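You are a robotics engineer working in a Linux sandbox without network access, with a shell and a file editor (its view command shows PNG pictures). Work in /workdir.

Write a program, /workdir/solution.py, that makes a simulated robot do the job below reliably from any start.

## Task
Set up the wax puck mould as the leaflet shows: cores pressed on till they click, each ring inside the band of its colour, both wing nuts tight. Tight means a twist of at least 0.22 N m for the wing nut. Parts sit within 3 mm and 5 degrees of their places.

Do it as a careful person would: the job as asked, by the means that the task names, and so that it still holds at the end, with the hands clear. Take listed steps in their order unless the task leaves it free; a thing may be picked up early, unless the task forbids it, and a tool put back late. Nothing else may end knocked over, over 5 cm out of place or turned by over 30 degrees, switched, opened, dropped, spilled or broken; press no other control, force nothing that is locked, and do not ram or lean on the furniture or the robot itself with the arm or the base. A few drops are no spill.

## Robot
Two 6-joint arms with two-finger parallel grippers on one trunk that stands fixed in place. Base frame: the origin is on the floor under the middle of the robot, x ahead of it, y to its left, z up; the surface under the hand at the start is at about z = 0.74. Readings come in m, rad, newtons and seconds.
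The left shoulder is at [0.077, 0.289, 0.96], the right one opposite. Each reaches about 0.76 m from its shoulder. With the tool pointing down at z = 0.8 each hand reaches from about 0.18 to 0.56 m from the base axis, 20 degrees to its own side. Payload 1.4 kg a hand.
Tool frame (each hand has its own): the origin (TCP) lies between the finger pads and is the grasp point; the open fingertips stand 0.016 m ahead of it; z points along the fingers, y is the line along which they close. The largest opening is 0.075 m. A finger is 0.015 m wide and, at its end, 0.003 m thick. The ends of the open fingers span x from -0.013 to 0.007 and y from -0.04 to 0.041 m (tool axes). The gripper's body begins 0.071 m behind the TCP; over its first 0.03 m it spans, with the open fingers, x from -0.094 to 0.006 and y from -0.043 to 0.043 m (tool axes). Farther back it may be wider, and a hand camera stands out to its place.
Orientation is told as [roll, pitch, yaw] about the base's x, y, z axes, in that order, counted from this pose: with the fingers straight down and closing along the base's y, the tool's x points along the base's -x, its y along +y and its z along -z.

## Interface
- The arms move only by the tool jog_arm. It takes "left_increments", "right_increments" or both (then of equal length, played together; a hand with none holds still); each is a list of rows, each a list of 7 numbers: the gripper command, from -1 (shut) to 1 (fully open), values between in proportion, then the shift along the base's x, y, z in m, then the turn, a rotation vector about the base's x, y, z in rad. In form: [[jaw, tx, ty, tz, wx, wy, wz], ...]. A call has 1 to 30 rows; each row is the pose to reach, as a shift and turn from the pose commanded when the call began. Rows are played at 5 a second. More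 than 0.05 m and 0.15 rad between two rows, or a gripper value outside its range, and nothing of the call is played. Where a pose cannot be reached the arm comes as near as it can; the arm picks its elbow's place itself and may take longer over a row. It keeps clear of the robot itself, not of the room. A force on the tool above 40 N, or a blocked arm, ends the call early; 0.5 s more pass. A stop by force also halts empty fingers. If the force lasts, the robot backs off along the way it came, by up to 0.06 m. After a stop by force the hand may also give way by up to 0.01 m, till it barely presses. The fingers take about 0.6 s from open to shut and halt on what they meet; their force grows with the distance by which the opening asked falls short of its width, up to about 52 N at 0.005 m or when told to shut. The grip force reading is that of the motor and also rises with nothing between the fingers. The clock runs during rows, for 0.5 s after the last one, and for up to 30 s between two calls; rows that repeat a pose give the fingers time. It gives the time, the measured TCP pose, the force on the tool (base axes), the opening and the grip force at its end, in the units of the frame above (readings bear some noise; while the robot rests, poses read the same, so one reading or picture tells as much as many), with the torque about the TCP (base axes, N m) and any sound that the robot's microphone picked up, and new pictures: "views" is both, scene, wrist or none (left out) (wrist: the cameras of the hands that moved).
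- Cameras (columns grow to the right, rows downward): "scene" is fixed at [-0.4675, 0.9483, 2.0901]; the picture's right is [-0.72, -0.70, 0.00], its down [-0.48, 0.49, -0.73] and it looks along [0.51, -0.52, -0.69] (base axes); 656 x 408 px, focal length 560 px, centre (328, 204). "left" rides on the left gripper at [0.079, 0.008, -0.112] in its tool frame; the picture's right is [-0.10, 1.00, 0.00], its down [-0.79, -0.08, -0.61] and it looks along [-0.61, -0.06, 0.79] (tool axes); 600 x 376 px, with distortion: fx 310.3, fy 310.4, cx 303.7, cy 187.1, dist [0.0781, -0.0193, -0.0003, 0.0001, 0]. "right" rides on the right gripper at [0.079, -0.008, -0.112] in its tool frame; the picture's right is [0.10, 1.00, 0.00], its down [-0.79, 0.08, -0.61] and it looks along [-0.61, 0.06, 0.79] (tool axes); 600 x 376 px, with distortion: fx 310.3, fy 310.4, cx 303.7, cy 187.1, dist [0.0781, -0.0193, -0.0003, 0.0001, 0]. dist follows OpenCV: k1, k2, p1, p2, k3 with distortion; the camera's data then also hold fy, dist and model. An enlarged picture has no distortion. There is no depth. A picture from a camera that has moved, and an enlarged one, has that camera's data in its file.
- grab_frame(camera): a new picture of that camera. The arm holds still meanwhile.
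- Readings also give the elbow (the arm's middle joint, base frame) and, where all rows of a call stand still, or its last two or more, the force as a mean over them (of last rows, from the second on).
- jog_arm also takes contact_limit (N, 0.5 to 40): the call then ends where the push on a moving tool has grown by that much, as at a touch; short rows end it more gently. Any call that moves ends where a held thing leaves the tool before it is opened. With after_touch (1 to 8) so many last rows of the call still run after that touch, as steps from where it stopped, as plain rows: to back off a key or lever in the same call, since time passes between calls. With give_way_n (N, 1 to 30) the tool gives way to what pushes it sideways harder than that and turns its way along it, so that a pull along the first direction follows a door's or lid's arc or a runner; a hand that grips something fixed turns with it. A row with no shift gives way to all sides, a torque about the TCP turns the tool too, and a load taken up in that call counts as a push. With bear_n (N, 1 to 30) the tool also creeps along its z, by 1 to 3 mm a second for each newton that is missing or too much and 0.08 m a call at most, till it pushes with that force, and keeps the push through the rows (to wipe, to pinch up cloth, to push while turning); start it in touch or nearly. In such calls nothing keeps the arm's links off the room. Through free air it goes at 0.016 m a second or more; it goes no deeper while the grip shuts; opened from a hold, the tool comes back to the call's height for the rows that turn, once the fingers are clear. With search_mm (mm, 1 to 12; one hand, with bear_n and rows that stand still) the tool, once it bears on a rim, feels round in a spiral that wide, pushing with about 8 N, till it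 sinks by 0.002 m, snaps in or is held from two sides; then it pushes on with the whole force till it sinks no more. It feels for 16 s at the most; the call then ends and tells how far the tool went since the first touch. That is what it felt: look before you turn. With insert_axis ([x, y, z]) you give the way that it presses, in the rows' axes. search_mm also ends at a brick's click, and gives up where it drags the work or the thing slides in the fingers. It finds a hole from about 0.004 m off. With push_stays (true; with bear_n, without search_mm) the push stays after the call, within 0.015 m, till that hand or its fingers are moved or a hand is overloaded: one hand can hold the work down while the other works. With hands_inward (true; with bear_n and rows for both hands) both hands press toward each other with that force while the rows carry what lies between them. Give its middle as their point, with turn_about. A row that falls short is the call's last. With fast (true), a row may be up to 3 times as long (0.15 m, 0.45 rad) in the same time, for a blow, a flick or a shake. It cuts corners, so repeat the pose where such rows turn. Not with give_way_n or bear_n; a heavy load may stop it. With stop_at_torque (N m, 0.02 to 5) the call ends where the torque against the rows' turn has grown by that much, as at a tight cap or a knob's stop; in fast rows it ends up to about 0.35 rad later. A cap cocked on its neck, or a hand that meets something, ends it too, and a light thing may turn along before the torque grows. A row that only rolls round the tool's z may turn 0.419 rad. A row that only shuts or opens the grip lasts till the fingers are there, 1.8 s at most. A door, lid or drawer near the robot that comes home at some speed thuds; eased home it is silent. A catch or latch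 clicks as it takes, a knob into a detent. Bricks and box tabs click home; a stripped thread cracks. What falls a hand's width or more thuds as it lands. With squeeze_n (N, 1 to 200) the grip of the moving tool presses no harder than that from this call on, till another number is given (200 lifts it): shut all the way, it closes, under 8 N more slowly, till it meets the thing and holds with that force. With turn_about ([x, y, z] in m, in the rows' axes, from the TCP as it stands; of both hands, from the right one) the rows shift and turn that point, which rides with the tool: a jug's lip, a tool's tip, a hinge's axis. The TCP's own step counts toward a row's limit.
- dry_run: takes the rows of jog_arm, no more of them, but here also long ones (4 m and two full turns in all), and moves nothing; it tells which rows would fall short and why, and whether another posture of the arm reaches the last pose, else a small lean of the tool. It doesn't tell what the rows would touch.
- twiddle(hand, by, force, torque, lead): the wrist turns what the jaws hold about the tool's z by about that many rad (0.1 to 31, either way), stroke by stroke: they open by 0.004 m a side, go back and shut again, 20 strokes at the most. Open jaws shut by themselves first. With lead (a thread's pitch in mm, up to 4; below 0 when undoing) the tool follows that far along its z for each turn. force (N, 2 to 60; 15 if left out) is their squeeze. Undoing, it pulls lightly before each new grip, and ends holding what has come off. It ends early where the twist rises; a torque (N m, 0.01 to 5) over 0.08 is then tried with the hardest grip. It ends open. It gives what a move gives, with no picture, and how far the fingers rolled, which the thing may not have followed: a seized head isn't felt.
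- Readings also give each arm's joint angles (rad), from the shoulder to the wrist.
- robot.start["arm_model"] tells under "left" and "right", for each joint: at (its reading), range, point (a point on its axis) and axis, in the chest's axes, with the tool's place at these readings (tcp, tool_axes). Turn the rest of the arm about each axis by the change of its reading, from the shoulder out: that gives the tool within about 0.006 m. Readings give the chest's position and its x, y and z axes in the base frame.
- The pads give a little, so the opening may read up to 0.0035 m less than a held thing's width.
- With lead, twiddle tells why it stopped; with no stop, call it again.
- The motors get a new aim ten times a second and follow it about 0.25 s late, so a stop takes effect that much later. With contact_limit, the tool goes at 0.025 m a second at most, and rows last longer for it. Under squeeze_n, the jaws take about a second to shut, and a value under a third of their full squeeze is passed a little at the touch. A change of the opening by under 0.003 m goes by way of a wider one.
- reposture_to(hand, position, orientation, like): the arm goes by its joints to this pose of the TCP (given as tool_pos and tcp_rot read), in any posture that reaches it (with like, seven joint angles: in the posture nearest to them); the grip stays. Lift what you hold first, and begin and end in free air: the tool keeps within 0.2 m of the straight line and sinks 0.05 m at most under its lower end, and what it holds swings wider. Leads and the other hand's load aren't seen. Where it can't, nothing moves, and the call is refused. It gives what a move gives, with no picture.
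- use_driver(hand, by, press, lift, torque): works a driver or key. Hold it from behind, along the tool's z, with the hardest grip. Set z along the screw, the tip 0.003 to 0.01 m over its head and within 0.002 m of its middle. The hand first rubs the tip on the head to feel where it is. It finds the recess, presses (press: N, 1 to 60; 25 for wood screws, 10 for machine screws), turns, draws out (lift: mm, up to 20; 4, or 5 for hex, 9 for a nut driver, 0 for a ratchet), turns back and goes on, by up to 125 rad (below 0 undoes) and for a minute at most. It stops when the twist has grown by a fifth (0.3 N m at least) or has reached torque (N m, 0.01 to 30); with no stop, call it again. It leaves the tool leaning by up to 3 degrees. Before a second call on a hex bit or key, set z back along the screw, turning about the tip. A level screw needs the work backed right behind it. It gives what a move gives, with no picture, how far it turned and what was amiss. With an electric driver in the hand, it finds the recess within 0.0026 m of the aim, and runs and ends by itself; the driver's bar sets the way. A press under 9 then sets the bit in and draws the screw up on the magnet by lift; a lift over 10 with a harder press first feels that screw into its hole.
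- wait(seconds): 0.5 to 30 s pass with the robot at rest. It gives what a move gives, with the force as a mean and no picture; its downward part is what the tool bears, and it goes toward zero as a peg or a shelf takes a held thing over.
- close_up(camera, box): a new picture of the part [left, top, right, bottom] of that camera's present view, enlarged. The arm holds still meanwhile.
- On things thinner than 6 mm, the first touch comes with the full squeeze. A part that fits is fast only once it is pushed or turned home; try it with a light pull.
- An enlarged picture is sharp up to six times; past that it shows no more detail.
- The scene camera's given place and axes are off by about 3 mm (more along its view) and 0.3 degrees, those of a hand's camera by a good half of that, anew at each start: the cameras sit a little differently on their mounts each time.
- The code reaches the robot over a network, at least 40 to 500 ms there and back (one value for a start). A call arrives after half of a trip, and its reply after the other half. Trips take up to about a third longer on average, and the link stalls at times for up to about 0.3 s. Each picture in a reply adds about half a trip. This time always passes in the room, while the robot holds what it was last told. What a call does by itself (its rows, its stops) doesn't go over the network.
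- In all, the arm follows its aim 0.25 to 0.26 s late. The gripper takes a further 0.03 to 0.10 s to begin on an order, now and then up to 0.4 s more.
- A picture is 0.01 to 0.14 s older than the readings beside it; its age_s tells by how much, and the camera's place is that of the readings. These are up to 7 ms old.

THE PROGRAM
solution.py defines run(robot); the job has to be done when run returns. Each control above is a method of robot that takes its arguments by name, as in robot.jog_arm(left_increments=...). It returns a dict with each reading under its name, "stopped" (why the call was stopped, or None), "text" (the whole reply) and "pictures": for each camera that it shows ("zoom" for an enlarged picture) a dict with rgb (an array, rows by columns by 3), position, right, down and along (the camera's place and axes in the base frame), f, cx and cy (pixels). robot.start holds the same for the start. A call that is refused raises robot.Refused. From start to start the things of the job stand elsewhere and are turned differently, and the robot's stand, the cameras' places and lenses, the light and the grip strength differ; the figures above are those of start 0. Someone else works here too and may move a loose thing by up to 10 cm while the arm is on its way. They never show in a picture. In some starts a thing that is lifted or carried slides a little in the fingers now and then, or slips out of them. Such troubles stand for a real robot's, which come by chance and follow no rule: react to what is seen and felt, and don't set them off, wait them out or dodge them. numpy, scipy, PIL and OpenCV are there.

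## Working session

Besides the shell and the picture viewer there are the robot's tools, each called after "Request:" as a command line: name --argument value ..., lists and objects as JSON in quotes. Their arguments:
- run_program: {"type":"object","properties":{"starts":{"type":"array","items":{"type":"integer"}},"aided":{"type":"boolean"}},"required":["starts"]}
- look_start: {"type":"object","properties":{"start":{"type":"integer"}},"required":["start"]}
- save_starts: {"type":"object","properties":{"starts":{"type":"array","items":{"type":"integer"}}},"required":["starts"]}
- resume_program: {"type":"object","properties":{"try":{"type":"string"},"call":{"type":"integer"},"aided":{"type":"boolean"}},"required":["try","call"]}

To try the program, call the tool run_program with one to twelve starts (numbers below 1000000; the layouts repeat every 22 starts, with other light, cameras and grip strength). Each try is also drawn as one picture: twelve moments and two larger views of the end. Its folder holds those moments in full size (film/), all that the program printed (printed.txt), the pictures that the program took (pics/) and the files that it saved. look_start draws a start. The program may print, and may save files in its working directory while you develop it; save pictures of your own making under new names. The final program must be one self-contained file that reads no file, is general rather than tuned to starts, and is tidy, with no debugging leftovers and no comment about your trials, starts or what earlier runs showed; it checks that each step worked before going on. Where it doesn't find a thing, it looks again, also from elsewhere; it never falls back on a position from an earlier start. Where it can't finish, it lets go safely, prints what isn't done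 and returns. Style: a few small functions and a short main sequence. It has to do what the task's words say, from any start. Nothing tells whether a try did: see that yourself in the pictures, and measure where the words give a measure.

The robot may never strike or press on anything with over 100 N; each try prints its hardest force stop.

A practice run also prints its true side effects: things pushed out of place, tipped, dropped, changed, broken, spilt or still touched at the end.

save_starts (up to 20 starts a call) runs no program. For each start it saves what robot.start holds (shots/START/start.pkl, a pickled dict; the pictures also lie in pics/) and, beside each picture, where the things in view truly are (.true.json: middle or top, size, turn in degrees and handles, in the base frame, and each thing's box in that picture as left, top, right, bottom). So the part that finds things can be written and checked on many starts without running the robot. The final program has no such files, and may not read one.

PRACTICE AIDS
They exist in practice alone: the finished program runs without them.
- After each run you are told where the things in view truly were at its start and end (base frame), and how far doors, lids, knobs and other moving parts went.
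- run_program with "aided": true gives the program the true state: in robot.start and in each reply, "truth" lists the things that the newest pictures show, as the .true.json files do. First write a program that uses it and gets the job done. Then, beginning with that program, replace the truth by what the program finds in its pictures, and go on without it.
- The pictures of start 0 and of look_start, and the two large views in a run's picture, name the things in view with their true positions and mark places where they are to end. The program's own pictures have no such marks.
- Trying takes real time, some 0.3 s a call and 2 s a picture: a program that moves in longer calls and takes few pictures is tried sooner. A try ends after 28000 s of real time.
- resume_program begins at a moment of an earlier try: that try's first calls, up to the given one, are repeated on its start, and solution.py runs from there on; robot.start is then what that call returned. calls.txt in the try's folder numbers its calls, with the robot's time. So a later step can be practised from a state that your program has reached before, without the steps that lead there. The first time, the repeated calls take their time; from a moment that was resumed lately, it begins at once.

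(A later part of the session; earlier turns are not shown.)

View /tmp/a.png

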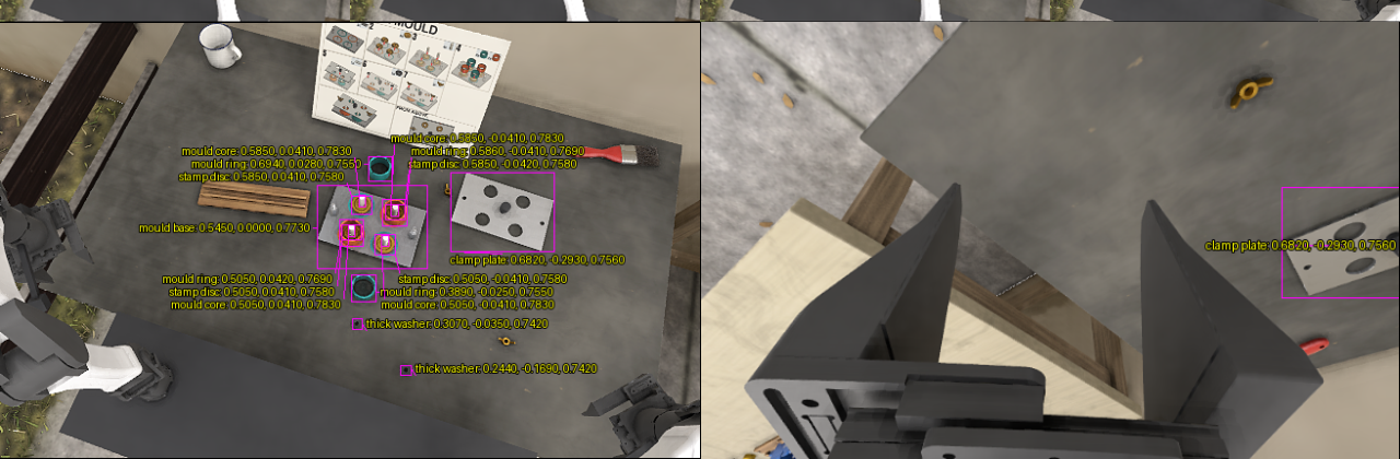

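```bash
cd /workdir && wc -l src/* && cat src/a_geo.py src/b_view.py
```

```text
  144 src/a_geo.py
  134 src/b_view.py
  153 src/c_parts.py
   54 src/c_sight.py
  139 src/d_arm.py
  144 src/e_plan.py
  156 src/f_find.py
  144 src/g_work.py
   78 src/h_nuts.py
   32 src/y_main.py
   51 src/z_dev.py
 1229 total
"""Sets up the wax puck mould: discs, cores, rings, clamp plate, washers, wing nuts."""
from contextlib import suppress
from dataclasses import dataclass
from functools import lru_cache
from typing import Callable

import cv2
import numpy as np
from scipy.ndimage import gaussian_filter1d, maximum_filter
from scipy.optimize import least_squares, linear_sum_assignment
from scipy.spatial.transform import Rotation

MM = 0.001
TABLE = 0.74
X, Y, Z = np.eye(3)
inv, norm = np.linalg.inv, np.linalg.norm


class Failed(Exception):
    """A step did not work."""


# ---------------------------------------------------------------- poses (4 x 4, stackable)

def shift(v):
    v = np.asarray(v, float)
    pose = np.tile(np.eye(4), v.shape[:-1] + (1, 1))
    pose[..., :3, 3] = v
    return pose


def up(height):
    return shift(np.multiply.outer(height, Z))


def turn(axis, angle=1.0):
    v = np.asarray(angle, float)[..., None] * axis
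    pose = shift(0 * v)
    pose[..., :3, :3] = Rotation.from_rotvec(v.reshape(-1, 3)).as_matrix().reshape(v.shape + (3,))
    return pose


def place_of(pose):
    return pose[..., :3, 3]


def yaw_of(pose):
    return np.arctan2(-pose[..., 0, 1], pose[..., 1, 1])


def tilt_of(pose):
    return np.arccos(np.clip(pose[..., 2, 2], -1, 1))


def carried(pose, points):
    return points @ pose[..., :3, :3].swapaxes(-1, -2) + pose[..., None, :3, 3]


def nudged(pose, step):
    """The pose shifted by step[:3] and turned about its own origin by step[3:]."""
    return shift(place_of(pose) + step[..., :3]) @ turn(step[..., 3:]) @ shift(-place_of(pose)) @ pose


def step_between(start, end):
    spin = Rotation.from_matrix(end[..., :3, :3] @ start[..., :3, :3].swapaxes(-1, -2))
    return np.concatenate([place_of(end) - place_of(start), spin.as_rotvec()], -1)


def median_pose(poses):
    return nudged(poses[0], np.median(step_between(poses[0], np.array(poses)), 0))


def levelled(pose):
    return shift(place_of(pose)) @ turn(Z, yaw_of(pose))


def wrapped(angle, period=2 * np.pi):
    return (angle + period / 2) % period - period / 2


def grid(*axes):
    return np.stack(np.meshgrid(*axes, indexing="ij"), -1).reshape(-1, len(axes))


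def spread(half, step):
    return np.arange(-int(half / step), int(half / step) + 1) * step


# ---------------------------------------------------------------- the arms' geometry

AXES = np.array([Z, Y, Y, Y, X, Z])
LINKS = np.array([[.02, 0, 0], [0, 0, .264], [.245, 0, .06], [0, 0, -.074], [0, 0, 0], [-.044, 0, -.1663]])
DOWN = turn(Y, np.pi)
JOINT_RANGES = np.array([[-2.5, -1.5, -2, -3, -1.5, -2.05], [2.5, 2.05, 1.45, -.035, 1.5, 2.05]])
STIFFNESS = np.array([80, 80, 80, 10, 10, 10])
ELBOW_MARGIN = .007                # the readings of a fully stretched arm are unsteady
BACKLASH = np.array([.0017, 0, 0, 0, .0004, .0004])


def shoulder(side):
    return np.array([.06, .3 * side, .96])


def tool_pose(side, joints):
    pose = shift(shoulder(side))
    for k in range(6):
        pose = pose @ turn(AXES[k], joints[..., k]) @ shift(LINKS[k])
    return pose @ DOWN


def joints_for(side, pose):
    """The joint angles for a tool pose, and how much farther the arm may still stretch."""
    flange = shift(-shoulder(side)) @ pose @ DOWN @ shift(-LINKS[5])
    wrist = place_of(flange)
    swing = np.arctan2(wrist[..., 1], wrist[..., 0])
    m = turn(Z, -swing) @ flange
    pitch = np.arctan2(m[..., 0, 2], m[..., 2, 2])
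    out = norm(wrist[..., :2], axis=-1) - LINKS[0, 0] - LINKS[3, 2] * np.sin(pitch)
    up = wrist[..., 2] - LINKS[3, 2] * np.cos(pitch)
    upper, fore, span = norm(LINKS[1]), norm(LINKS[2]), np.hypot(out, up)
    bend = np.arccos(np.clip((span ** 2 - upper ** 2 - fore ** 2) / (2 * upper * fore), -1, 1))
    lift = np.arctan2(out, up) - np.arctan2(fore * np.sin(bend), upper + fore * np.cos(bend))
    elbow = bend - np.arctan2(LINKS[2, 0], LINKS[2, 2])
    return np.stack([swing, lift, elbow, pitch - lift - elbow, -np.arcsin(np.clip(m[..., 1, 2], -1, 1)),
                     np.arctan2(m[..., 1, 0], m[..., 1, 1])], -1), upper + fore - span - ELBOW_MARGIN


# How far off the readings may be: arm mount, joint zeros, sag under gravity.
ERROR_SIZES = np.r_[[.008] * 3, .02, .02, .002, [.03] * 6, .03, .05, .12]


def true_tool_pose(side, joints, error):
    pitches = np.cumsum(joints[..., 1:4], -1)
    levers = np.sin(pitches + [0, 1.33, 0]) * [.42, .25, -.07]
    true = joints + error[6:12]
    true[..., 1:4] += error[12:15] * np.cumsum(levers[..., ::-1], -1)[..., ::-1]
    mount = shift(shoulder(side))
    return nudged(mount, error[:6]) @ inv(mount) @ tool_pose(side, true)


def hand_frame(yaw, lean):
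    """The tool's axes when it faces along yaw, fingertips leaning ahead, and closes level."""
    return turn(Z, yaw) @ turn(Y, -np.asarray(lean)) @ DOWN


# ---------------------------------------------------------------- seeing

class View:
    """A picture with its lens and the camera's pose."""

    def __init__(self, picture):
        self.rgb = picture["rgb"].astype(np.float32)
        self.focal = np.array([picture["f"], picture.get("fy", picture["f"])])
        self.centre = np.array([picture["cx"], picture["cy"]]) - 0.5
        self.lens = picture.get("dist", [0] * 5)
        axes = np.array([picture["right"], picture["down"], picture["along"]]).T
        self.pose = shift(picture["position"]) @ turn(Rotation.from_matrix(axes).as_rotvec())
        self.size = np.array(self.rgb.shape[1::-1])

    def pixels(self, points):
        local = (points - place_of(self.pose)) @ self.pose[:3, :3]
        flat = np.clip(local[..., :2] / np.maximum(local[..., 2:], 1e-4), -9, 9)
        r2 = np.minimum(flat[..., :1] ** 2 + flat[..., 1:] ** 2, 2)
        k1, k2, p1, p2, k3 = self.lens
        slant = np.array([p2, p1])
        bent = flat * (1 + r2 * (k1 + r2 * (k2 + r2 * k3)) + 2 * (flat @ slant)[..., None]) + r2 * slant
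        return bent * self.focal + self.centre

    def shows(self, points):
        return (abs(self.pixels(points) / self.size - .5) < .5).all(-1)

    def pixel_size(self, point):
        return max((point - place_of(self.pose)) @ self.pose[:3, 2], .02) / self.focal[0]


def sample(image, pixels, outside=np.nan):
    flat = pixels.reshape(-1, 2).astype(np.float32)
    block = np.resize(flat, (len(flat) // 1024 + 1, 1024, 2))
    values = cv2.remap(image, block, None, cv2.INTER_LINEAR, borderValue=(outside,) * 4)
    return values.reshape((-1,) + image.shape[2:])[:len(flat)].reshape(pixels.shape[:-1] + image.shape[2:])


# An outline has a row for each edge point: place, direction, and the change of colour across it (0 if unknown).

def circle(radius, height, count=40, at=(0, 0), inward=(0, 0, 0)):
    angle = np.linspace(0, 2 * np.pi, count, endpoint=False)
    out = np.c_[np.cos(angle), np.sin(angle), 0 * angle]
    return np.c_[out * radius + [*at, height], np.cross(Z, out), np.tile(inward, (count, 1))]


def line(start, end, count, leftward=(0, 0, 0)):
    along = np.subtract(end, start)
    points = start + along * (np.arange(count)[:, None] + .5) / count
    return np.c_[points, np.tile(along / norm(along), (count, 1)), np.tile(leftward, (count, 1))]


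def drawn(view, pose, outline):
    """Where an outline falls in the picture, and the normals to it there."""
    at = view.pixels(carried(pose, outline[:, :3]))
    along = view.pixels(carried(pose, outline[:, :3] + 1e-4 * outline[:, 3:6])) - at
    return at, along[..., ::-1] * [1, -1] / (lengths(along)[..., None] + 1e-12)


def lengths(vectors):
    return np.sqrt(vectors ** 2 @ np.ones(vectors.shape[-1]))


def edge_strength(slope, colour):
    known = lengths(colour)
    signed = np.maximum((slope * colour) @ np.ones(3), 0) / np.maximum(known, 1e-6)
    return np.nan_to_num(np.where(known > 0, signed, lengths(slope)))


@lru_cache(4)
def gradients(view, blur):
    soft = cv2.GaussianBlur(view.rgb, (0, 0), blur)
    return [cv2.Sobel(soft, -1, *way, scale=2.5 * blur / 8) for way in ((1, 0), (0, 1))]


def edge_scores(view, poses, outline, blur, contrast=12):
    """For each pose, how much of the outline lies on edges of the picture, from 0 to 1."""
    at, normal = drawn(view, poses, outline)
    across, down = (sample(gradient, at, 0) for gradient in gradients(view, round(blur, 1)))
    strength = edge_strength(across * normal[..., :1] + down * normal[..., 1:], outline[:, 6:])
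    askew = lengths(across * normal[..., 1:] - down * normal[..., :1])
    strength = np.maximum(strength - askew, 0)
    return (strength / (strength + contrast)).mean(-1)


def nearest_edges(view, pose, outline, reach):
    """For each point of the outline, the distance (pixels) to the likeliest edge and that edge's weight."""
    at, normal = drawn(view, pose, outline)
    offsets = spread(reach + 4, .5)
    profile = sample(view.rgb, at[:, None] + offsets[:, None] * normal[:, None])
    strength = edge_strength(gaussian_filter1d(profile, 2, axis=1, order=1) * 7, outline[:, None, 6:])
    before, middle, after = strength[:, 4:-6], strength[:, 5:-5], strength[:, 6:-4]
    weight = (middle > before) * (middle >= after) * (before * after > 0) * middle ** 2 / (middle ** 2 + 15 ** 2)
    best = np.arange(len(at)), (weight * middle ** .3 * np.exp(-(offsets[5:-5] / reach) ** 2)).argmax(1)
    fine = (after - before)[best] / np.maximum((2 * middle - before - after)[best], 1e-6) / 4
    return offsets[5:-5][best[1]] + np.clip(fine, -1, 1), weight[best]


def fit_pose(view, pose, outline, doubt, reach, expected=None):
    """Pulls an outline onto the picture's edges: the pose, the share that lies on edges, the information matrix."""
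    expected = pose if expected is None else expected
    prior = np.diag(1 / np.square(doubt))
    for reach in np.geomspace(max(reach / view.pixel_size(place_of(pose)), 2), 1.5, 6):
        offsets, weight = nearest_edges(view, pose, outline, reach)
        at, normal = drawn(view, pose, outline)
        slopes = ((drawn(view, nudged(pose, 1e-5 * np.eye(6)), outline)[0] - at) * normal).sum(-1).T / 1e-5
        step, drift = np.zeros(6), step_between(expected, pose)
        for scale in np.geomspace(reach, reach / 3, 5):
            trust = weight / (1 + ((offsets - slopes @ step) / scale) ** 2) ** 2 / scale ** 2
            information = slopes.T @ (slopes * trust[:, None])
            step = np.linalg.solve(information + prior, slopes.T @ (trust * offsets) - prior @ drift)
        pose = nudged(pose, step)
    return pose, np.mean((abs(offsets - slopes @ step) < 1) * (weight > .2)), information


def outline_of(edges, view, pose):
    return edges(place_of(inv(pose) @ view.pose))


def locate(view, pose, edges, doubt):
    """Searches around a pose for a thing's edges, then fits them; returns what fit_pose does."""
    doubt, size = np.array(doubt), view.pixel_size(place_of(pose))
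    step = max(doubt[0] / 5, 1.5 * size, .4 * MM)
    sight = place_of(pose) - place_of(view.pose)
    cells = grid(spread(2.5 * doubt[0], step), spread(2.5 * doubt[0], step), spread(2 * doubt[2], 1.9 * doubt[2]))
    steps = cells @ np.vstack([view.pose[:3, :2].T if doubt[0] <= doubt[2] else [X, Y], sight / norm(sight)])
    found = []
    for yaw in spread(min(2 * doubt[5], np.pi / 2), .08):
        poses = shift(steps) @ pose @ turn(Z, yaw)
        scores = edge_scores(view, poses, outline_of(edges, view, pose @ turn(Z, yaw))[::2], max(step / size / 1.5, 1))
        scores -= .004 * ((steps / doubt[:3]) ** 2).sum(1)
        found.append((scores.max(), poses[scores.argmax()]))
    best = max(found, key=lambda pair: pair[0])[1]
    return fit_pose(view, best, outline_of(edges, view, best), doubt, 2 * step, pose)
```

```bash
cd /workdir && cat src/c_parts.py src/c_sight.py
```

```text
# ---------------------------------------------------------------- the things
# A part's origin is the middle of its foot, the base's is the middle of its top.

BASE_TOP = TABLE + .014
PINS = {(.041, .04): "orange", (-.041, -.04): "orange", (.041, -.04): "teal", (-.041, .04): "teal"}
STUDS = [(.098, 0), (-.098, 0)]
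DYES = {"orange": np.array([1, -.1, -.9]), "teal": np.array([-1, .5, .5])}
DARKER = -np.ones(3)


def lathed(eye, profile, at=(0, 0), count=64, creases=False):
    """The silhouette of a turned shape, given as (radius, height) corners in mm, and perhaps its near creases."""
    profile, eye = np.array(profile) * MM, eye - [*at, 0]
    around, edges = circle(1, 0, count)[:, :3] @ eye, []
    fronts = [(around - r0) * (z1 - z0) < (eye[2] - z0) * (r1 - r0) for (r0, z0), (r1, z1) in zip(profile, profile[1:])]
    for corner, before, after in zip(profile[1:], fronts, fronts[1:]):
        edges.append(circle(*corner, count, at)[(before != after) | (before & creases)])
    for (r0, z0), (r1, z1) in zip(profile, profile[1:]):
        if z0 - z1 > 3 * MM:
            half = np.arccos(np.clip((r0 + (r1 - r0) * (eye[2] - z0) / (z1 - z0)) / norm(eye[:2]), -1, 1))
            for out in turn(Z, np.arctan2(eye[1], eye[0]) + np.array([-half, half]))[:, :3, 0]:
                edges.append(line(r0 * out + [*at, z0], r1 * out + [*at, z1], int((z0 - z1) / .0017)))
    return np.vstack(edges)


def band_edges(eye):
    return np.vstack([circle(radius, .0002, 48, at, sign * DYES[colour])
                      for at, colour in PINS.items() for radius, sign in ((.02845, -1), (.03293, 1))])


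def disc_edges(eye):
    return np.vstack([circle(.01794, .009, inward=DARKER), circle(.01549, .009, inward=-DARKER),
                      lathed(eye, [(0, 9), (22.7, 9), (23.7, 8), (23.7, 1), (22.7, 0), (0, 0)])])


def core_edges(eye):
    return lathed(eye, [(0, 40), (6, 40), (6.5, 39.3), (7.5, 10), (7.5, .5), (7, 0), (0, 0)])


def ring_edges(eye):
    return lathed(eye, [(24.2, 9), (24.2, 30.2), (25, 31), (27.2, 31), (28, 30.2), (28, .8), (27.2, 0), (0, 0)])


def plate_edges(eye):
    corners = np.array([[.112, .07, .005], [-.112, .07, .005], [-.112, -.07, .005], [.112, -.07, .005]])
    return np.vstack([line(corners[k - 1], corners[k], 24, -DARKER) for k in range(4)]
                     + [lathed(eye, [(30, .3), (17.37, .3), (17.37, 5), (30, 5)], at, 40) for at in PINS])


def washer_edges(eye):
    rim = lathed(eye, [(0, 5), (10.6, 5), (11, 4.6), (11, .4), (10.6, 0), (0, 0)], creases=True)
    hole = lathed(eye, [(9, 0), (5, 0), (4.6, .4), (4.6, 4.6), (5, 5), (9, 5)], count=40, creases=True)
    mouth = hole[:, :2] + eye[:2] / eye[2] * np.maximum(.0046 - hole[:, 2:3], 0)
    return np.vstack([rim, hole[norm(mouth, axis=1) < .00505]])


def wing_edges(eye, end):
    corners = np.insert([(8, 2.7), (15, 6.3), (18.8, 14.7), (19.1, 16.3), (18.5, 17.9), (17.2, 19), (15.5, 19.25),
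                         (13.8, 18.5), (8, 12)], 1, 0, 1) * [end * MM, 0, MM]
    fronts = end * (np.cross(Y, np.diff(corners, axis=0)) * (eye - corners[1:])).sum(1) > 0
    return ([line(a + side * Y, b + side * Y, int(norm(b - a) / MM)) for a, b, front in zip(corners, corners[1:], fronts)
             for side in (.0016, -.0016) if front != (eye[1] / side > 1)]
            + [line(corner - MM * Y, corner + MM * Y, 8) for corner in corners[1:-1][fronts[1:] != fronts[:-1]]])


def nut_edges(eye):
    hub = lathed(eye, [(4.4, 8), (4.4, 10.7), (4.9, 11.2), (7.5, 11.2), (8, 10.7), (8, .5), (7.5, 0), (0, 0)])
    return np.vstack([hub[abs(hub[:, 1]) > .002], *wing_edges(eye, 1), *wing_edges(eye, -1)])


def stud_edges(eye):
    """The top of a stud, with the origin in the middle of its end."""
    return np.vstack([circle(.00296, 0), lathed(eye, [(2.96, 0), (3.9, -1), (3.9, -11)], count=40)])


def finger_edges(eye):
    """The silhouette of the open fingers in their own hand's camera (tool frame)."""
    chains = ([(-51.3, 39.5, -38), (-30.8, 38.5, -12), (-11.8, 37.5, 9)], [(7, 37.6, 17.9), (7, 38.6, 17.9)],
              [(7, 39.9, 9), (7, 43.4, -12), (7, 48.9, -26), (7, 59.1, -50)])
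    return np.vstack([line(*(np.array(ends) * [MM, side * MM, MM]), 10, -side * DARKER)
                      for side in (1, -1) for chain in chains for ends in zip(chain, chain[1:])])


@dataclass(eq=False)
class Kind:
    """A sort of thing."""
    name: str
    edges: Callable                # its outline as seen from a given point
    marks: list                    # circles (tint, radius, height, weight, middle) on which it shows or lacks a tint
    radius: float
    height: float
    width: float = 0               # between the pads
    tips: float = 0                # height of the fingertips over its foot
    seat: float = 0                # height of its place over the base
    entry: float = 0               # height over that place at which it meets what guides it
    play: float = .5 * MM          # how far off it still slips on
    weight: float = 0
    squeeze: float = 40
    foot: float = TABLE
    oblong: bool = False
    bulk: list = None              # upright cylinders (x, y, radius, top) that enclose it

    def grasp(self, yaw, lean):
        """The tool's pose on the thing, with the lowest corner of the fingertips just behind its middle."""
        behind = np.clip(1.5 / np.tan(np.add(lean, 1e-6)), 2, 7.5)[..., None] * MM
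        return turn(Z, yaw) @ shift(self.tips * Z - behind * X) @ hand_frame(0, lean) @ shift([-.0075, 0, -.016])


def marks(tint, *circles, at=((0, 0),)):
    return [(tint, radius * MM, height * MM, weight, middle) for radius, height, weight in circles for middle in at]


def slab(top):
    return [(x, y, .05, top) for x in (-.077, 0, .077) for y in (-.037, .037)]


BASE = Kind("base", band_edges,
            [m for at, tint in PINS.items() for m in marks(tint, (30.7, 0, .4), (20, 0, -.2), (39, 0, -.2), at=[at])],
            .13, 0, foot=BASE_TOP, oblong=True,
            bulk=slab(0) + [(*at, .004, .019) for at in PINS] + [(*at, .008, .053) for at in STUDS])
DISC = Kind("disc", disc_edges, marks("brass", (21, 9, .5), (11, 9, .5), (33, 7, -.7)),
            .024, .009, width=.047, tips=.0015, entry=.019, weight=1.3, foot=TABLE + .018)
CORE = Kind("core", core_edges, marks("light", (3, 40, .4), (3, 23, .4), (3, 8, .4), (30, 20, -1.2)),
            .0075, .04, width=.0145, tips=.014, seat=.009, entry=.01)
RINGS = {tint: Kind(f"{tint} ring", ring_edges, marks(tint, (26, 30, .5), (26, 8, .5), (48, 15, -1)),
                    .028, .031, width=.056, tips=.011, entry=.009, play=.001, squeeze=30) for tint in DYES}
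PLATE = Kind("clamp plate", plate_edges,
             marks("light", (25, 5, .2), (11, 5, -.4), at=PINS) + marks("light", (10, 5, .2), at=grid([-.098, .098], [-.055, .055])),
             .13, .033, width=.024, tips=.011, seat=.031, entry=.022, play=.0018, weight=4, squeeze=200, oblong=True,
             bulk=slab(.005) + [(0, 0, .012, .033)])
WASHER = Kind("washer", washer_edges, marks("light", (2.5, 4, -.7), (11, 2, -.7), (21, 2, 1.4)) + marks("brass", (6, 10, -2)),
              .011, .005, width=.022, tips=.0005, seat=.036, entry=.017, squeeze=30)
NUT = Kind("wing nut", nut_edges,
           marks("brass", (6, 10, .6), (27, 10, -1)) + marks("brass", (1, 14, .3), at=[(-.014, 0), (.014, 0)])
           + marks("brass", (1, 10, -.3), at=[(0, -.017), (0, .017)]),
           .019, .02, width=.016, tips=.003, seat=.0485, entry=.0045, oblong=True)

# The leaflet's steps: each kind of part, and where on the base it goes.
SEATS = {DISC: list(PINS), CORE: list(PINS), **{RINGS[tint]: [at for at in PINS if PINS[at] == tint] for tint in DYES},
         PLATE: [(0, 0)], WASHER: STUDS, NUT: STUDS}


@dataclass(eq=False)
class Thing:
    kind: Kind
    pose: np.ndarray
    score: float = 0

    def bulk(self):
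        shape = np.array(self.kind.bulk or [(0, 0, self.kind.radius, self.kind.height)])
        return np.c_[carried(self.pose, shape[:, [0, 1, 3]]), shape[:, 2]]


@lru_cache(16)
def tints(view):
    """Maps of how brassy, orange, teal and light the picture is, with its colour cast taken out."""
    soft = cv2.GaussianBlur(view.rgb, (0, 0), 1) + 5
    hue, saturation, value = cv2.split(cv2.cvtColor(soft / np.median(soft[::4, ::4], (0, 1)), cv2.COLOR_RGB2HSV))

    def near(middle, width, least):
        return np.exp(-np.square(((hue - middle) / width) ** 2)) * np.clip((saturation - least) / .15, 0, 1)
    return {"brass": near(45, 11, .35), "orange": near(19, 13, .2), "teal": near(180, 25, .15), "light": np.log(value)}


def likely_places(view, kind, foot):
    """The poses at a given height at which the picture's colours best suit a kind of thing, with their scores."""
    cell = 2 * MM if kind.radius < .1 else 4 * MM
    table = grid(np.arange(.16, .84, .02), spread(.76, .02), [foot])
    table = table[view.shows(table)]
    if not len(table):
        return []
    xs, ys = (np.arange(low - .02, high + .02, cell) for low, high in zip(table.min(0)[:2], table.max(0)))
    cells = grid(xs, ys, [foot]).reshape(len(xs), len(ys), 3)
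    maps = tints(view)
    layers = {(tint, height): sample(maps[tint], view.pixels(cells + height * Z), 0)
              for tint, _, height, _, _ in kind.marks}
    yaws = np.arange(0, np.pi, 2 * cell / kind.radius) if kind.oblong else [0]
    scores = np.zeros((len(yaws), len(xs), len(ys)), np.float32)
    for score, yaw in zip(scores, yaws):
        for tint, radius, height, weight, at in kind.marks:
            for step in np.rint(carried(turn(Z, yaw), circle(radius, 0, 12, at)[:, :3]) / cell).astype(int):
                score += weight / 12 * np.roll(layers[tint, height], -step[:2], (0, 1))
    best = scores.max(0) * view.shows(cells + kind.height / 2 * Z)
    peaks = np.argwhere((best > .4) & (best == maximum_filter(best, int(.03 / cell))))
    peaks = sorted(map(tuple, peaks), key=lambda peak: -best[peak])[:2 if kind.radius > .1 else 8]
    return [(best[peak], shift(cells[peak]) @ turn(Z, yaws[scores[(...,) + peak].argmax()])) for peak in peaks]


def sightings(view, kind, feet, doubt):
    """What may be things of a kind in a picture, standing at one of these heights, scored by colours and edges."""
    found = []
    for tint, guess in (place for foot in feet for place in likely_places(view, kind, foot)):
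        pose, share, _ = locate(view, guess, kind.edges, doubt)
        edges = edge_scores(view, pose, outline_of(kind.edges, view, pose), 1)
        found.append(Thing(kind, pose, min(tint, 1) * share * edges))
    return likeliest(found, lambda pose: view.pixels(place_of(pose)) * view.pixel_size(place_of(found[0].pose)))


def likeliest(things, where=lambda pose: pose[:2, 3]):
    """The convincing sightings, best first, with one left of those that lie together."""
    kept = []
    for thing in sorted(things, key=lambda thing: -thing.score):
        if all(norm(where(thing.pose) - where(other.pose)) > max(thing.kind.radius, .02) for other in kept):
            kept.append(thing)
    return [thing for thing in kept if thing.score > (.12 if thing.kind.radius > .1 else .25)]
```

```bash
cd /workdir && cat src/d_arm.py src/e_plan.py
```

```text
# ---------------------------------------------------------------- one arm

WIDE_OPEN = .075
TRAVEL_HEIGHT = TABLE + .14


class Arm:
    """Moves one arm to true poses, by a model of how its readings are off."""

    def __init__(self, robot, name):
        self.robot, self.name, self.side = robot, name, 1 if name == "left" else -1
        self.reply, self.lash = robot.start, np.zeros(6)
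        self.error = np.zeros(len(ERROR_SIZES))
        self.joints = joints_for(self.side, self.reading())[0]
        self.whole = View(robot.start["pictures"][name])
        self.mount = inv(self.reading()) @ self.whole.pose
        self.mounts_read = [self.mount]
        self.opening, self.aim = WIDE_OPEN, None

    def read(self, what):
        return np.array(self.reply[f"{self.name}_{what}"])

    def reading(self):
        spin = Rotation.from_euler("xyz", self.read("tcp_rot")).as_rotvec()
        return shift(self.read("tool_pos")) @ turn(spin) @ DOWN

    @property
    def pose(self):
        return true_tool_pose(self.side, self.joints + self.lash, self.error)

    @property
    def aimed(self):
        return self.joints if self.aim is None else self.aim

    def joints_to(self, pose):
        aim = pose
        for _ in range(4):
            joints, slack = joints_for(self.side, aim)
            aim = pose @ inv(true_tool_pose(self.side, joints, self.error)) @ tool_pose(self.side, joints)
        return joints, slack

    def leeway(self, pose):
        """How far (m, or tenths of a rad) a pose lies inside the arm's reach and its joints' ranges."""
        joints, slack = self.joints_to(pose)
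        return np.minimum(slack, np.minimum(joints - JOINT_RANGES[0], JOINT_RANGES[1] - joints).min(-1) / 10)

    def bearing(self, pose):
        return np.arctan2(*(place_of(pose) - shoulder(self.side))[1::-1])

    def station(self, pose):
        """The joint angles to aim at for a pose, drawn in if it is out of reach."""
        inward = min(self.joints_to(pose)[1] - MM, 0) * turn(Z, self.bearing(pose))[:3, 0]
        end = self.joints_to(shift(inward) @ pose)[0]
        return np.clip(end - np.clip(self.lash + 3 * (self.joints + self.lash - end), -BACKLASH, BACKLASH), *JOINT_RANGES)

    def strain(self, at, forces):
        """How far each soft joint's aim must lie beyond it for a point on the tool to push with these forces."""
        places = place_of(tool_pose(self.side, self.joints + 1e-5 * np.eye(7, 6)) @ at)
        return forces @ (places[:6] - places[6]).T / 1e-5 / STIFFNESS

    def way(self, stations, pace, swing=.13):
        """Rows from the present aim through these joint angles, at most pace (m) and swing (rad) apart."""
        rows = [self.aimed]
        for end in stations:
            path = tool_pose(self.side, np.linspace(rows[-1], end, 11))
            steps = step_between(path[:-1], path[1:]) * 10
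            count = int(max(norm(steps[:, :3], axis=1).max() / pace, norm(steps[:, 3:], axis=1).max() / swing)) + 1
            rows += list(np.linspace(rows[-1], end, count + 1)[1:])
        rows = np.array([rows[0], *rows, rows[-1], rows[-1]])
        return .28 * rows[:-2] + .44 * rows[1:-1] + .28 * rows[2:]      # eased, so that the soft arm doesn't swing

    def play(self, path, touching=False, **options):
        """Plays rows of joint angles. Out of touch, the next call makes up for what these fell short."""
        jaw = float(np.clip(2 * self.opening / WIDE_OPEN - 1, -1, 1))
        for part in np.split(path, range(30, len(path), 30)):
            rows = step_between(tool_pose(self.side, self.aimed), tool_pose(self.side, part)).tolist()
            self.reply = self.robot.jog_arm(**{f"{self.name}_increments": [[jaw, *row] for row in rows]}, **options)
            before, self.joints = self.joints, joints_for(self.side, self.reading())[0]
            self.lash = np.clip(self.lash + before - self.joints, -BACKLASH, BACKLASH)
            self.aim = None if self.reply["stopped"] or "out of reach" in self.reply["text"] else part[-1]
            if self.reply["stopped"]:
                raise Failed(self.reply["stopped"])
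        if not touching:
            self.aim = None

    def go(self, *poses, pace=.01):
        self.play(self.way(map(self.station, poses), pace))

    def travel(self, pose):
        """Goes up, across and down to a pose."""
        ends = np.array([up(max(TRAVEL_HEIGHT - end[2, 3], 0)) @ end for end in (self.pose, pose)])
        path = true_tool_pose(self.side, np.linspace(*map(self.station, ends), 4), self.error)
        path[:, 2, 3] = np.linspace(*ends[:, 2, 3], 4)
        self.go(*path, *[pose] * int(pose[2, 3] < TRAVEL_HEIGHT), pace=.04)

    def settle(self, pose, tolerance):
        for _ in range(4):
            miss = step_between(self.pose, pose)
            if norm(miss[:2]) > tolerance or abs(miss[2]) > 3 * tolerance or norm(miss[3:]) > .02:
                self.go(pose, pace=.007)

    def push(self, pose, downward, at=np.eye(4), pace=.005, sideways=(0,)):
        """Goes to a pose and bears on it with each of these forces in turn."""
        forces = np.outer(downward, -Z) + np.outer(sideways, turn(Z, self.bearing(pose))[:3, 1])
        self.play(self.way(self.station(pose) + self.strain(at, forces), pace), True)

    def grip(self, opening, squeeze=200):
        self.opening = opening
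        self.play(np.array([self.aimed] * 2), True, squeeze_n=squeeze)

    def holds(self, kind):
        return self.opening == 0 and -.004 < self.read("finger_gap") - kind.width < .002

    def park(self):
        rest = shift([.21, .48 * self.side, 1]) @ hand_frame(.8 * self.side, .1)
        if norm(step_between(self.pose, rest)[:3]) > .03:
            self.travel(rest)

    def look(self, box=None):
        """A picture from the hand's camera, or an enlarged part of it; its data also sharpen the joints' reading."""
        if box is None:
            view = View(self.robot.grab_frame(camera=self.name)["pictures"][self.name])
        else:
            view = View(self.robot.close_up(camera=self.name, box=box)["pictures"]["zoom"])
        self.mounts_read.append(inv(self.reading()) @ view.pose)
        self.joints = joints_for(self.side, view.pose @ inv(median_pose(self.mounts_read)))[0]
        view.pose = self.pose @ self.mount
        return view

    def look_at(self, point, radius):
        whole = self.whole
        whole.pose = self.pose @ self.mount
        half = max(radius / whole.pixel_size(point) / whole.size[1], 1 / 12) * whole.size
        if half[0] > .45 * whole.size[0]:
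            return self.look()
        middle = np.clip(whole.pixels(point), half, whole.size - half)
        return self.look([int(round(v)) for v in (*(middle - half), *(middle + half))])


# ---------------------------------------------------------------- planning a move

LEANS = np.linspace(0, .84, 13)
SPINS = np.linspace(0, 2 * np.pi, 64, endpoint=False)
FIRST_TWIST = 8                    # steps of SPINS by which a nut is turned on before it is let go
TRUNK = grid([.108], spread(.4, .04), [.845], [.05])
CAMERA = np.array([(x, y, z) for x, z in ((62, -125), (96, -99), (110, -117)) for y in range(-25, 26, 10)]) * MM
AWKWARD = 5


class Bench:
    """The arms, and what is known of the things on the table."""

    def __init__(self, robot):
        self.arms = [Arm(robot, "left"), Arm(robot, "right")]
        self.first_views = [View(robot.start["pictures"][arm.name]) for arm in self.arms]
        self.base = self.carrying = None
        self.loose, self.fitted, self.board, self.tight = [], [], [], set()

    def seat(self, kind, at):
        return self.base @ shift([*at, kind.seat])

    def free_seats(self, kind):
        return [at for at in SEATS[kind] if (kind, at) not in self.fitted]

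    def cylinders(self, but, later=()):
        """Upright cylinders (x, y, top, radius) round all other things, with these later steps taken as done."""
        fitted = self.fitted + [(kind, at) for kind in later for at in SEATS[kind]]
        things = [Thing(BASE, self.base), *self.loose, *(Thing(kind, self.seat(kind, at)) for kind, at in fitted)]
        return np.vstack([thing.bulk() for thing in things if thing is not but] + self.board)


@dataclass
class Plan:
    """How to move a thing: the tool's pose on it, and the thing's poses where it is taken and left."""
    cost: float
    arm: Arm = None
    thing: Thing = None
    grasp: np.ndarray = None
    opening: float = None
    start: np.ndarray = None
    end: np.ndarray = None
    at: tuple = None               # its seat on the base; None if it is only put down
    lean: float = None


def finger_points(opening):
    """Points on the fingers and the gripper's body (tool frame)."""
    sections = (16, -7.5, 2.5), (2, -18, 4), (-12, -31, 6), (-26, -42, 11), (-38, -51, 16), (-50, -94, 21), (-71, -94, 21)
    return np.vstack([grid(np.linspace(back, 7.5, 5), side * (opening / 2 / MM + np.array([0, thick])), [z])
                      for z, back, thick in sections for side in (1, -1)]) * MM


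def clearance(points, cylinders):
    """The least distance of each set of points from upright cylinders."""
    xs, ys, zs = np.moveaxis(points, -1, 0).astype(np.float32, order="C")
    return np.min([np.maximum(np.sqrt((xs - x) ** 2 + (ys - y) ** 2) - radius, zs - top).min(-1)
                   for x, y, top, radius in np.float32(cylinders)], 0)


def efforts(arm, poses, grasps, opening, cylinders):
    """How awkward each grasp (rows) is on a thing in each of these poses (columns); infinite out of reach."""
    tools, centre = poses @ grasps[:, None], place_of(poses[0])
    leeway = np.minimum(arm.leeway(tools), arm.leeway(up(.03) @ tools))
    cost, within = np.full(leeway.shape, np.inf), leeway > .003
    if within.any():
        apart = norm(cylinders[:, :2] - centre[:2], axis=1)
        beside = (apart > .005) & (apart < .17) & (cylinders[:, 2] > centre[2] + .006)
        fingers, camera = carried(tools[within], finger_points(opening)), carried(tools[within], CAMERA)
        room = np.min([clearance(fingers, [*cylinders[beside], *TRUNK]), clearance(camera, [*cylinders, *TRUNK]),
                       camera[..., 2].min(1) - TABLE], 0)
        cost[within] = (2 * np.exp(-leeway[within] / .012) + 8 * np.exp(-np.maximum(room, -.008) / .004)
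                        + abs(arm.joints_to(tools[within])[0][:, 4:]) @ [.4, .15])
    return cost


def holds(kind):
    """Ways to hold a kind of thing, as rows of the hand's yaw on it, its lean and its extra height, and the opening."""
    yaws, rises = SPINS[:32] if kind is PLATE else [0], [0, .009] if kind.height > .03 else [0]
    askew = [(grid([-1, -.7, -.35, .35, .7, 1], LEANS, [0]), .05)] if kind is NUT else []
    return [(grid(yaws, LEANS, rises), kind.width + .014)] + askew


def plans(arm, thing, cylinders, goal, at):
    """Ways for an arm to take a thing to its seat, or to a spot on the table."""
    kind = thing.kind
    starts = levelled(thing.pose) @ turn(Z, SPINS[::32 if kind.oblong else 1])
    ends = goal @ turn(Z, SPINS[::32 if kind is PLATE else 1])
    for ways, opening in holds(kind):
        yaw, lean, rise = ways.T
        askew = yaw * (kind is NUT)                 # a nut that is gripped askew turns square in the jaws
        grasps = up(rise) @ kind.grasp(yaw, lean)
        taking = efforts(arm, starts, grasps, opening, cylinders)
        if np.isfinite(taking.min()):
            leaving = efforts(arm, ends, turn(Z, -askew) @ grasps, kind.width + .012, cylinders)
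            if kind is NUT and at:
                leaving = np.maximum(leaving, np.roll(leaving, FIRST_TWIST, 1))
            total = taking.min(1) + leaving.min(1) + lean + 2 * lean ** 4 + 100 * rise + 1.5 * np.sqrt(abs(askew))
            k = total.argmin()
            yield Plan(total[k], arm, thing, grasps[k], opening, starts[taking[k].argmin()], ends[leaving[k].argmin()],
                       at, lean[k])


def cheapest(options):
    return min(options, key=lambda plan: plan.cost, default=Plan(np.inf))


def best_plan(bench, thing, cylinders, goal, at=None):
    return cheapest(plan for arm in bench.arms for plan in plans(arm, thing, cylinders, goal, at))


def free_spots(bench, thing):
    """Poses on the open table for a thing, the handiest for both arms first."""
    spots = grid(np.arange(.27, .55, .03), spread(.5, .03), [TABLE])
    poses = (shift(spots)[:, None] @ turn(Z, SPINS[:32:8 if thing.kind is PLATE else 32])).reshape(-1, 4, 4)
    shape = Thing(thing.kind, np.eye(4)).bulk()
    room = clearance(carried(poses, shape[:, :3] * [1, 1, 0]), bench.cylinders(thing)) - shape[0, 3]
    return sorted(poses[room > .035], key=lambda pose: norm(place_of(pose)[:2] - [.33, 0]))


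def next_move(bench, kind):
    """Plans the hardest move that is left for this kind of part, by way of the table if it can't be made in one go."""
    things, seats = [thing for thing in bench.loose if thing.kind is kind], bench.free_seats(kind)
    if not things:
        raise Failed(f"no loose {kind.name} is in sight")
    direct = [[best_plan(bench, thing, bench.cylinders(thing), bench.seat(kind, at), at) for at in seats] for thing in things]
    costs = np.array([[min(plan.cost, 999) for plan in row] for row in direct])
    row, column = max(zip(*linear_sum_assignment(costs)), key=lambda pair: costs[pair])
    options, thing, at = [direct[row][column]], things[row], seats[column]
    if options[0].cost > AWKWARD:
        cylinders = bench.cylinders(thing)
        for spot in free_spots(bench, thing)[:36:3]:
            options.append(best_plan(bench, thing, cylinders, spot))
            options[-1].cost += 2 + best_plan(bench, Thing(kind, spot), cylinders, bench.seat(kind, at), at).cost
    return cheapest(options)


def shut_in(bench, thing):
    """Whether a thing would be awkward to take once the steps before its own are done."""
    later = list(SEATS)[:list(SEATS).index(thing.kind)]
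    now, then = (best_plan(bench, thing, bench.cylinders(thing, steps), thing.pose).cost for steps in ((), later))
    return then > now + AWKWARD
```

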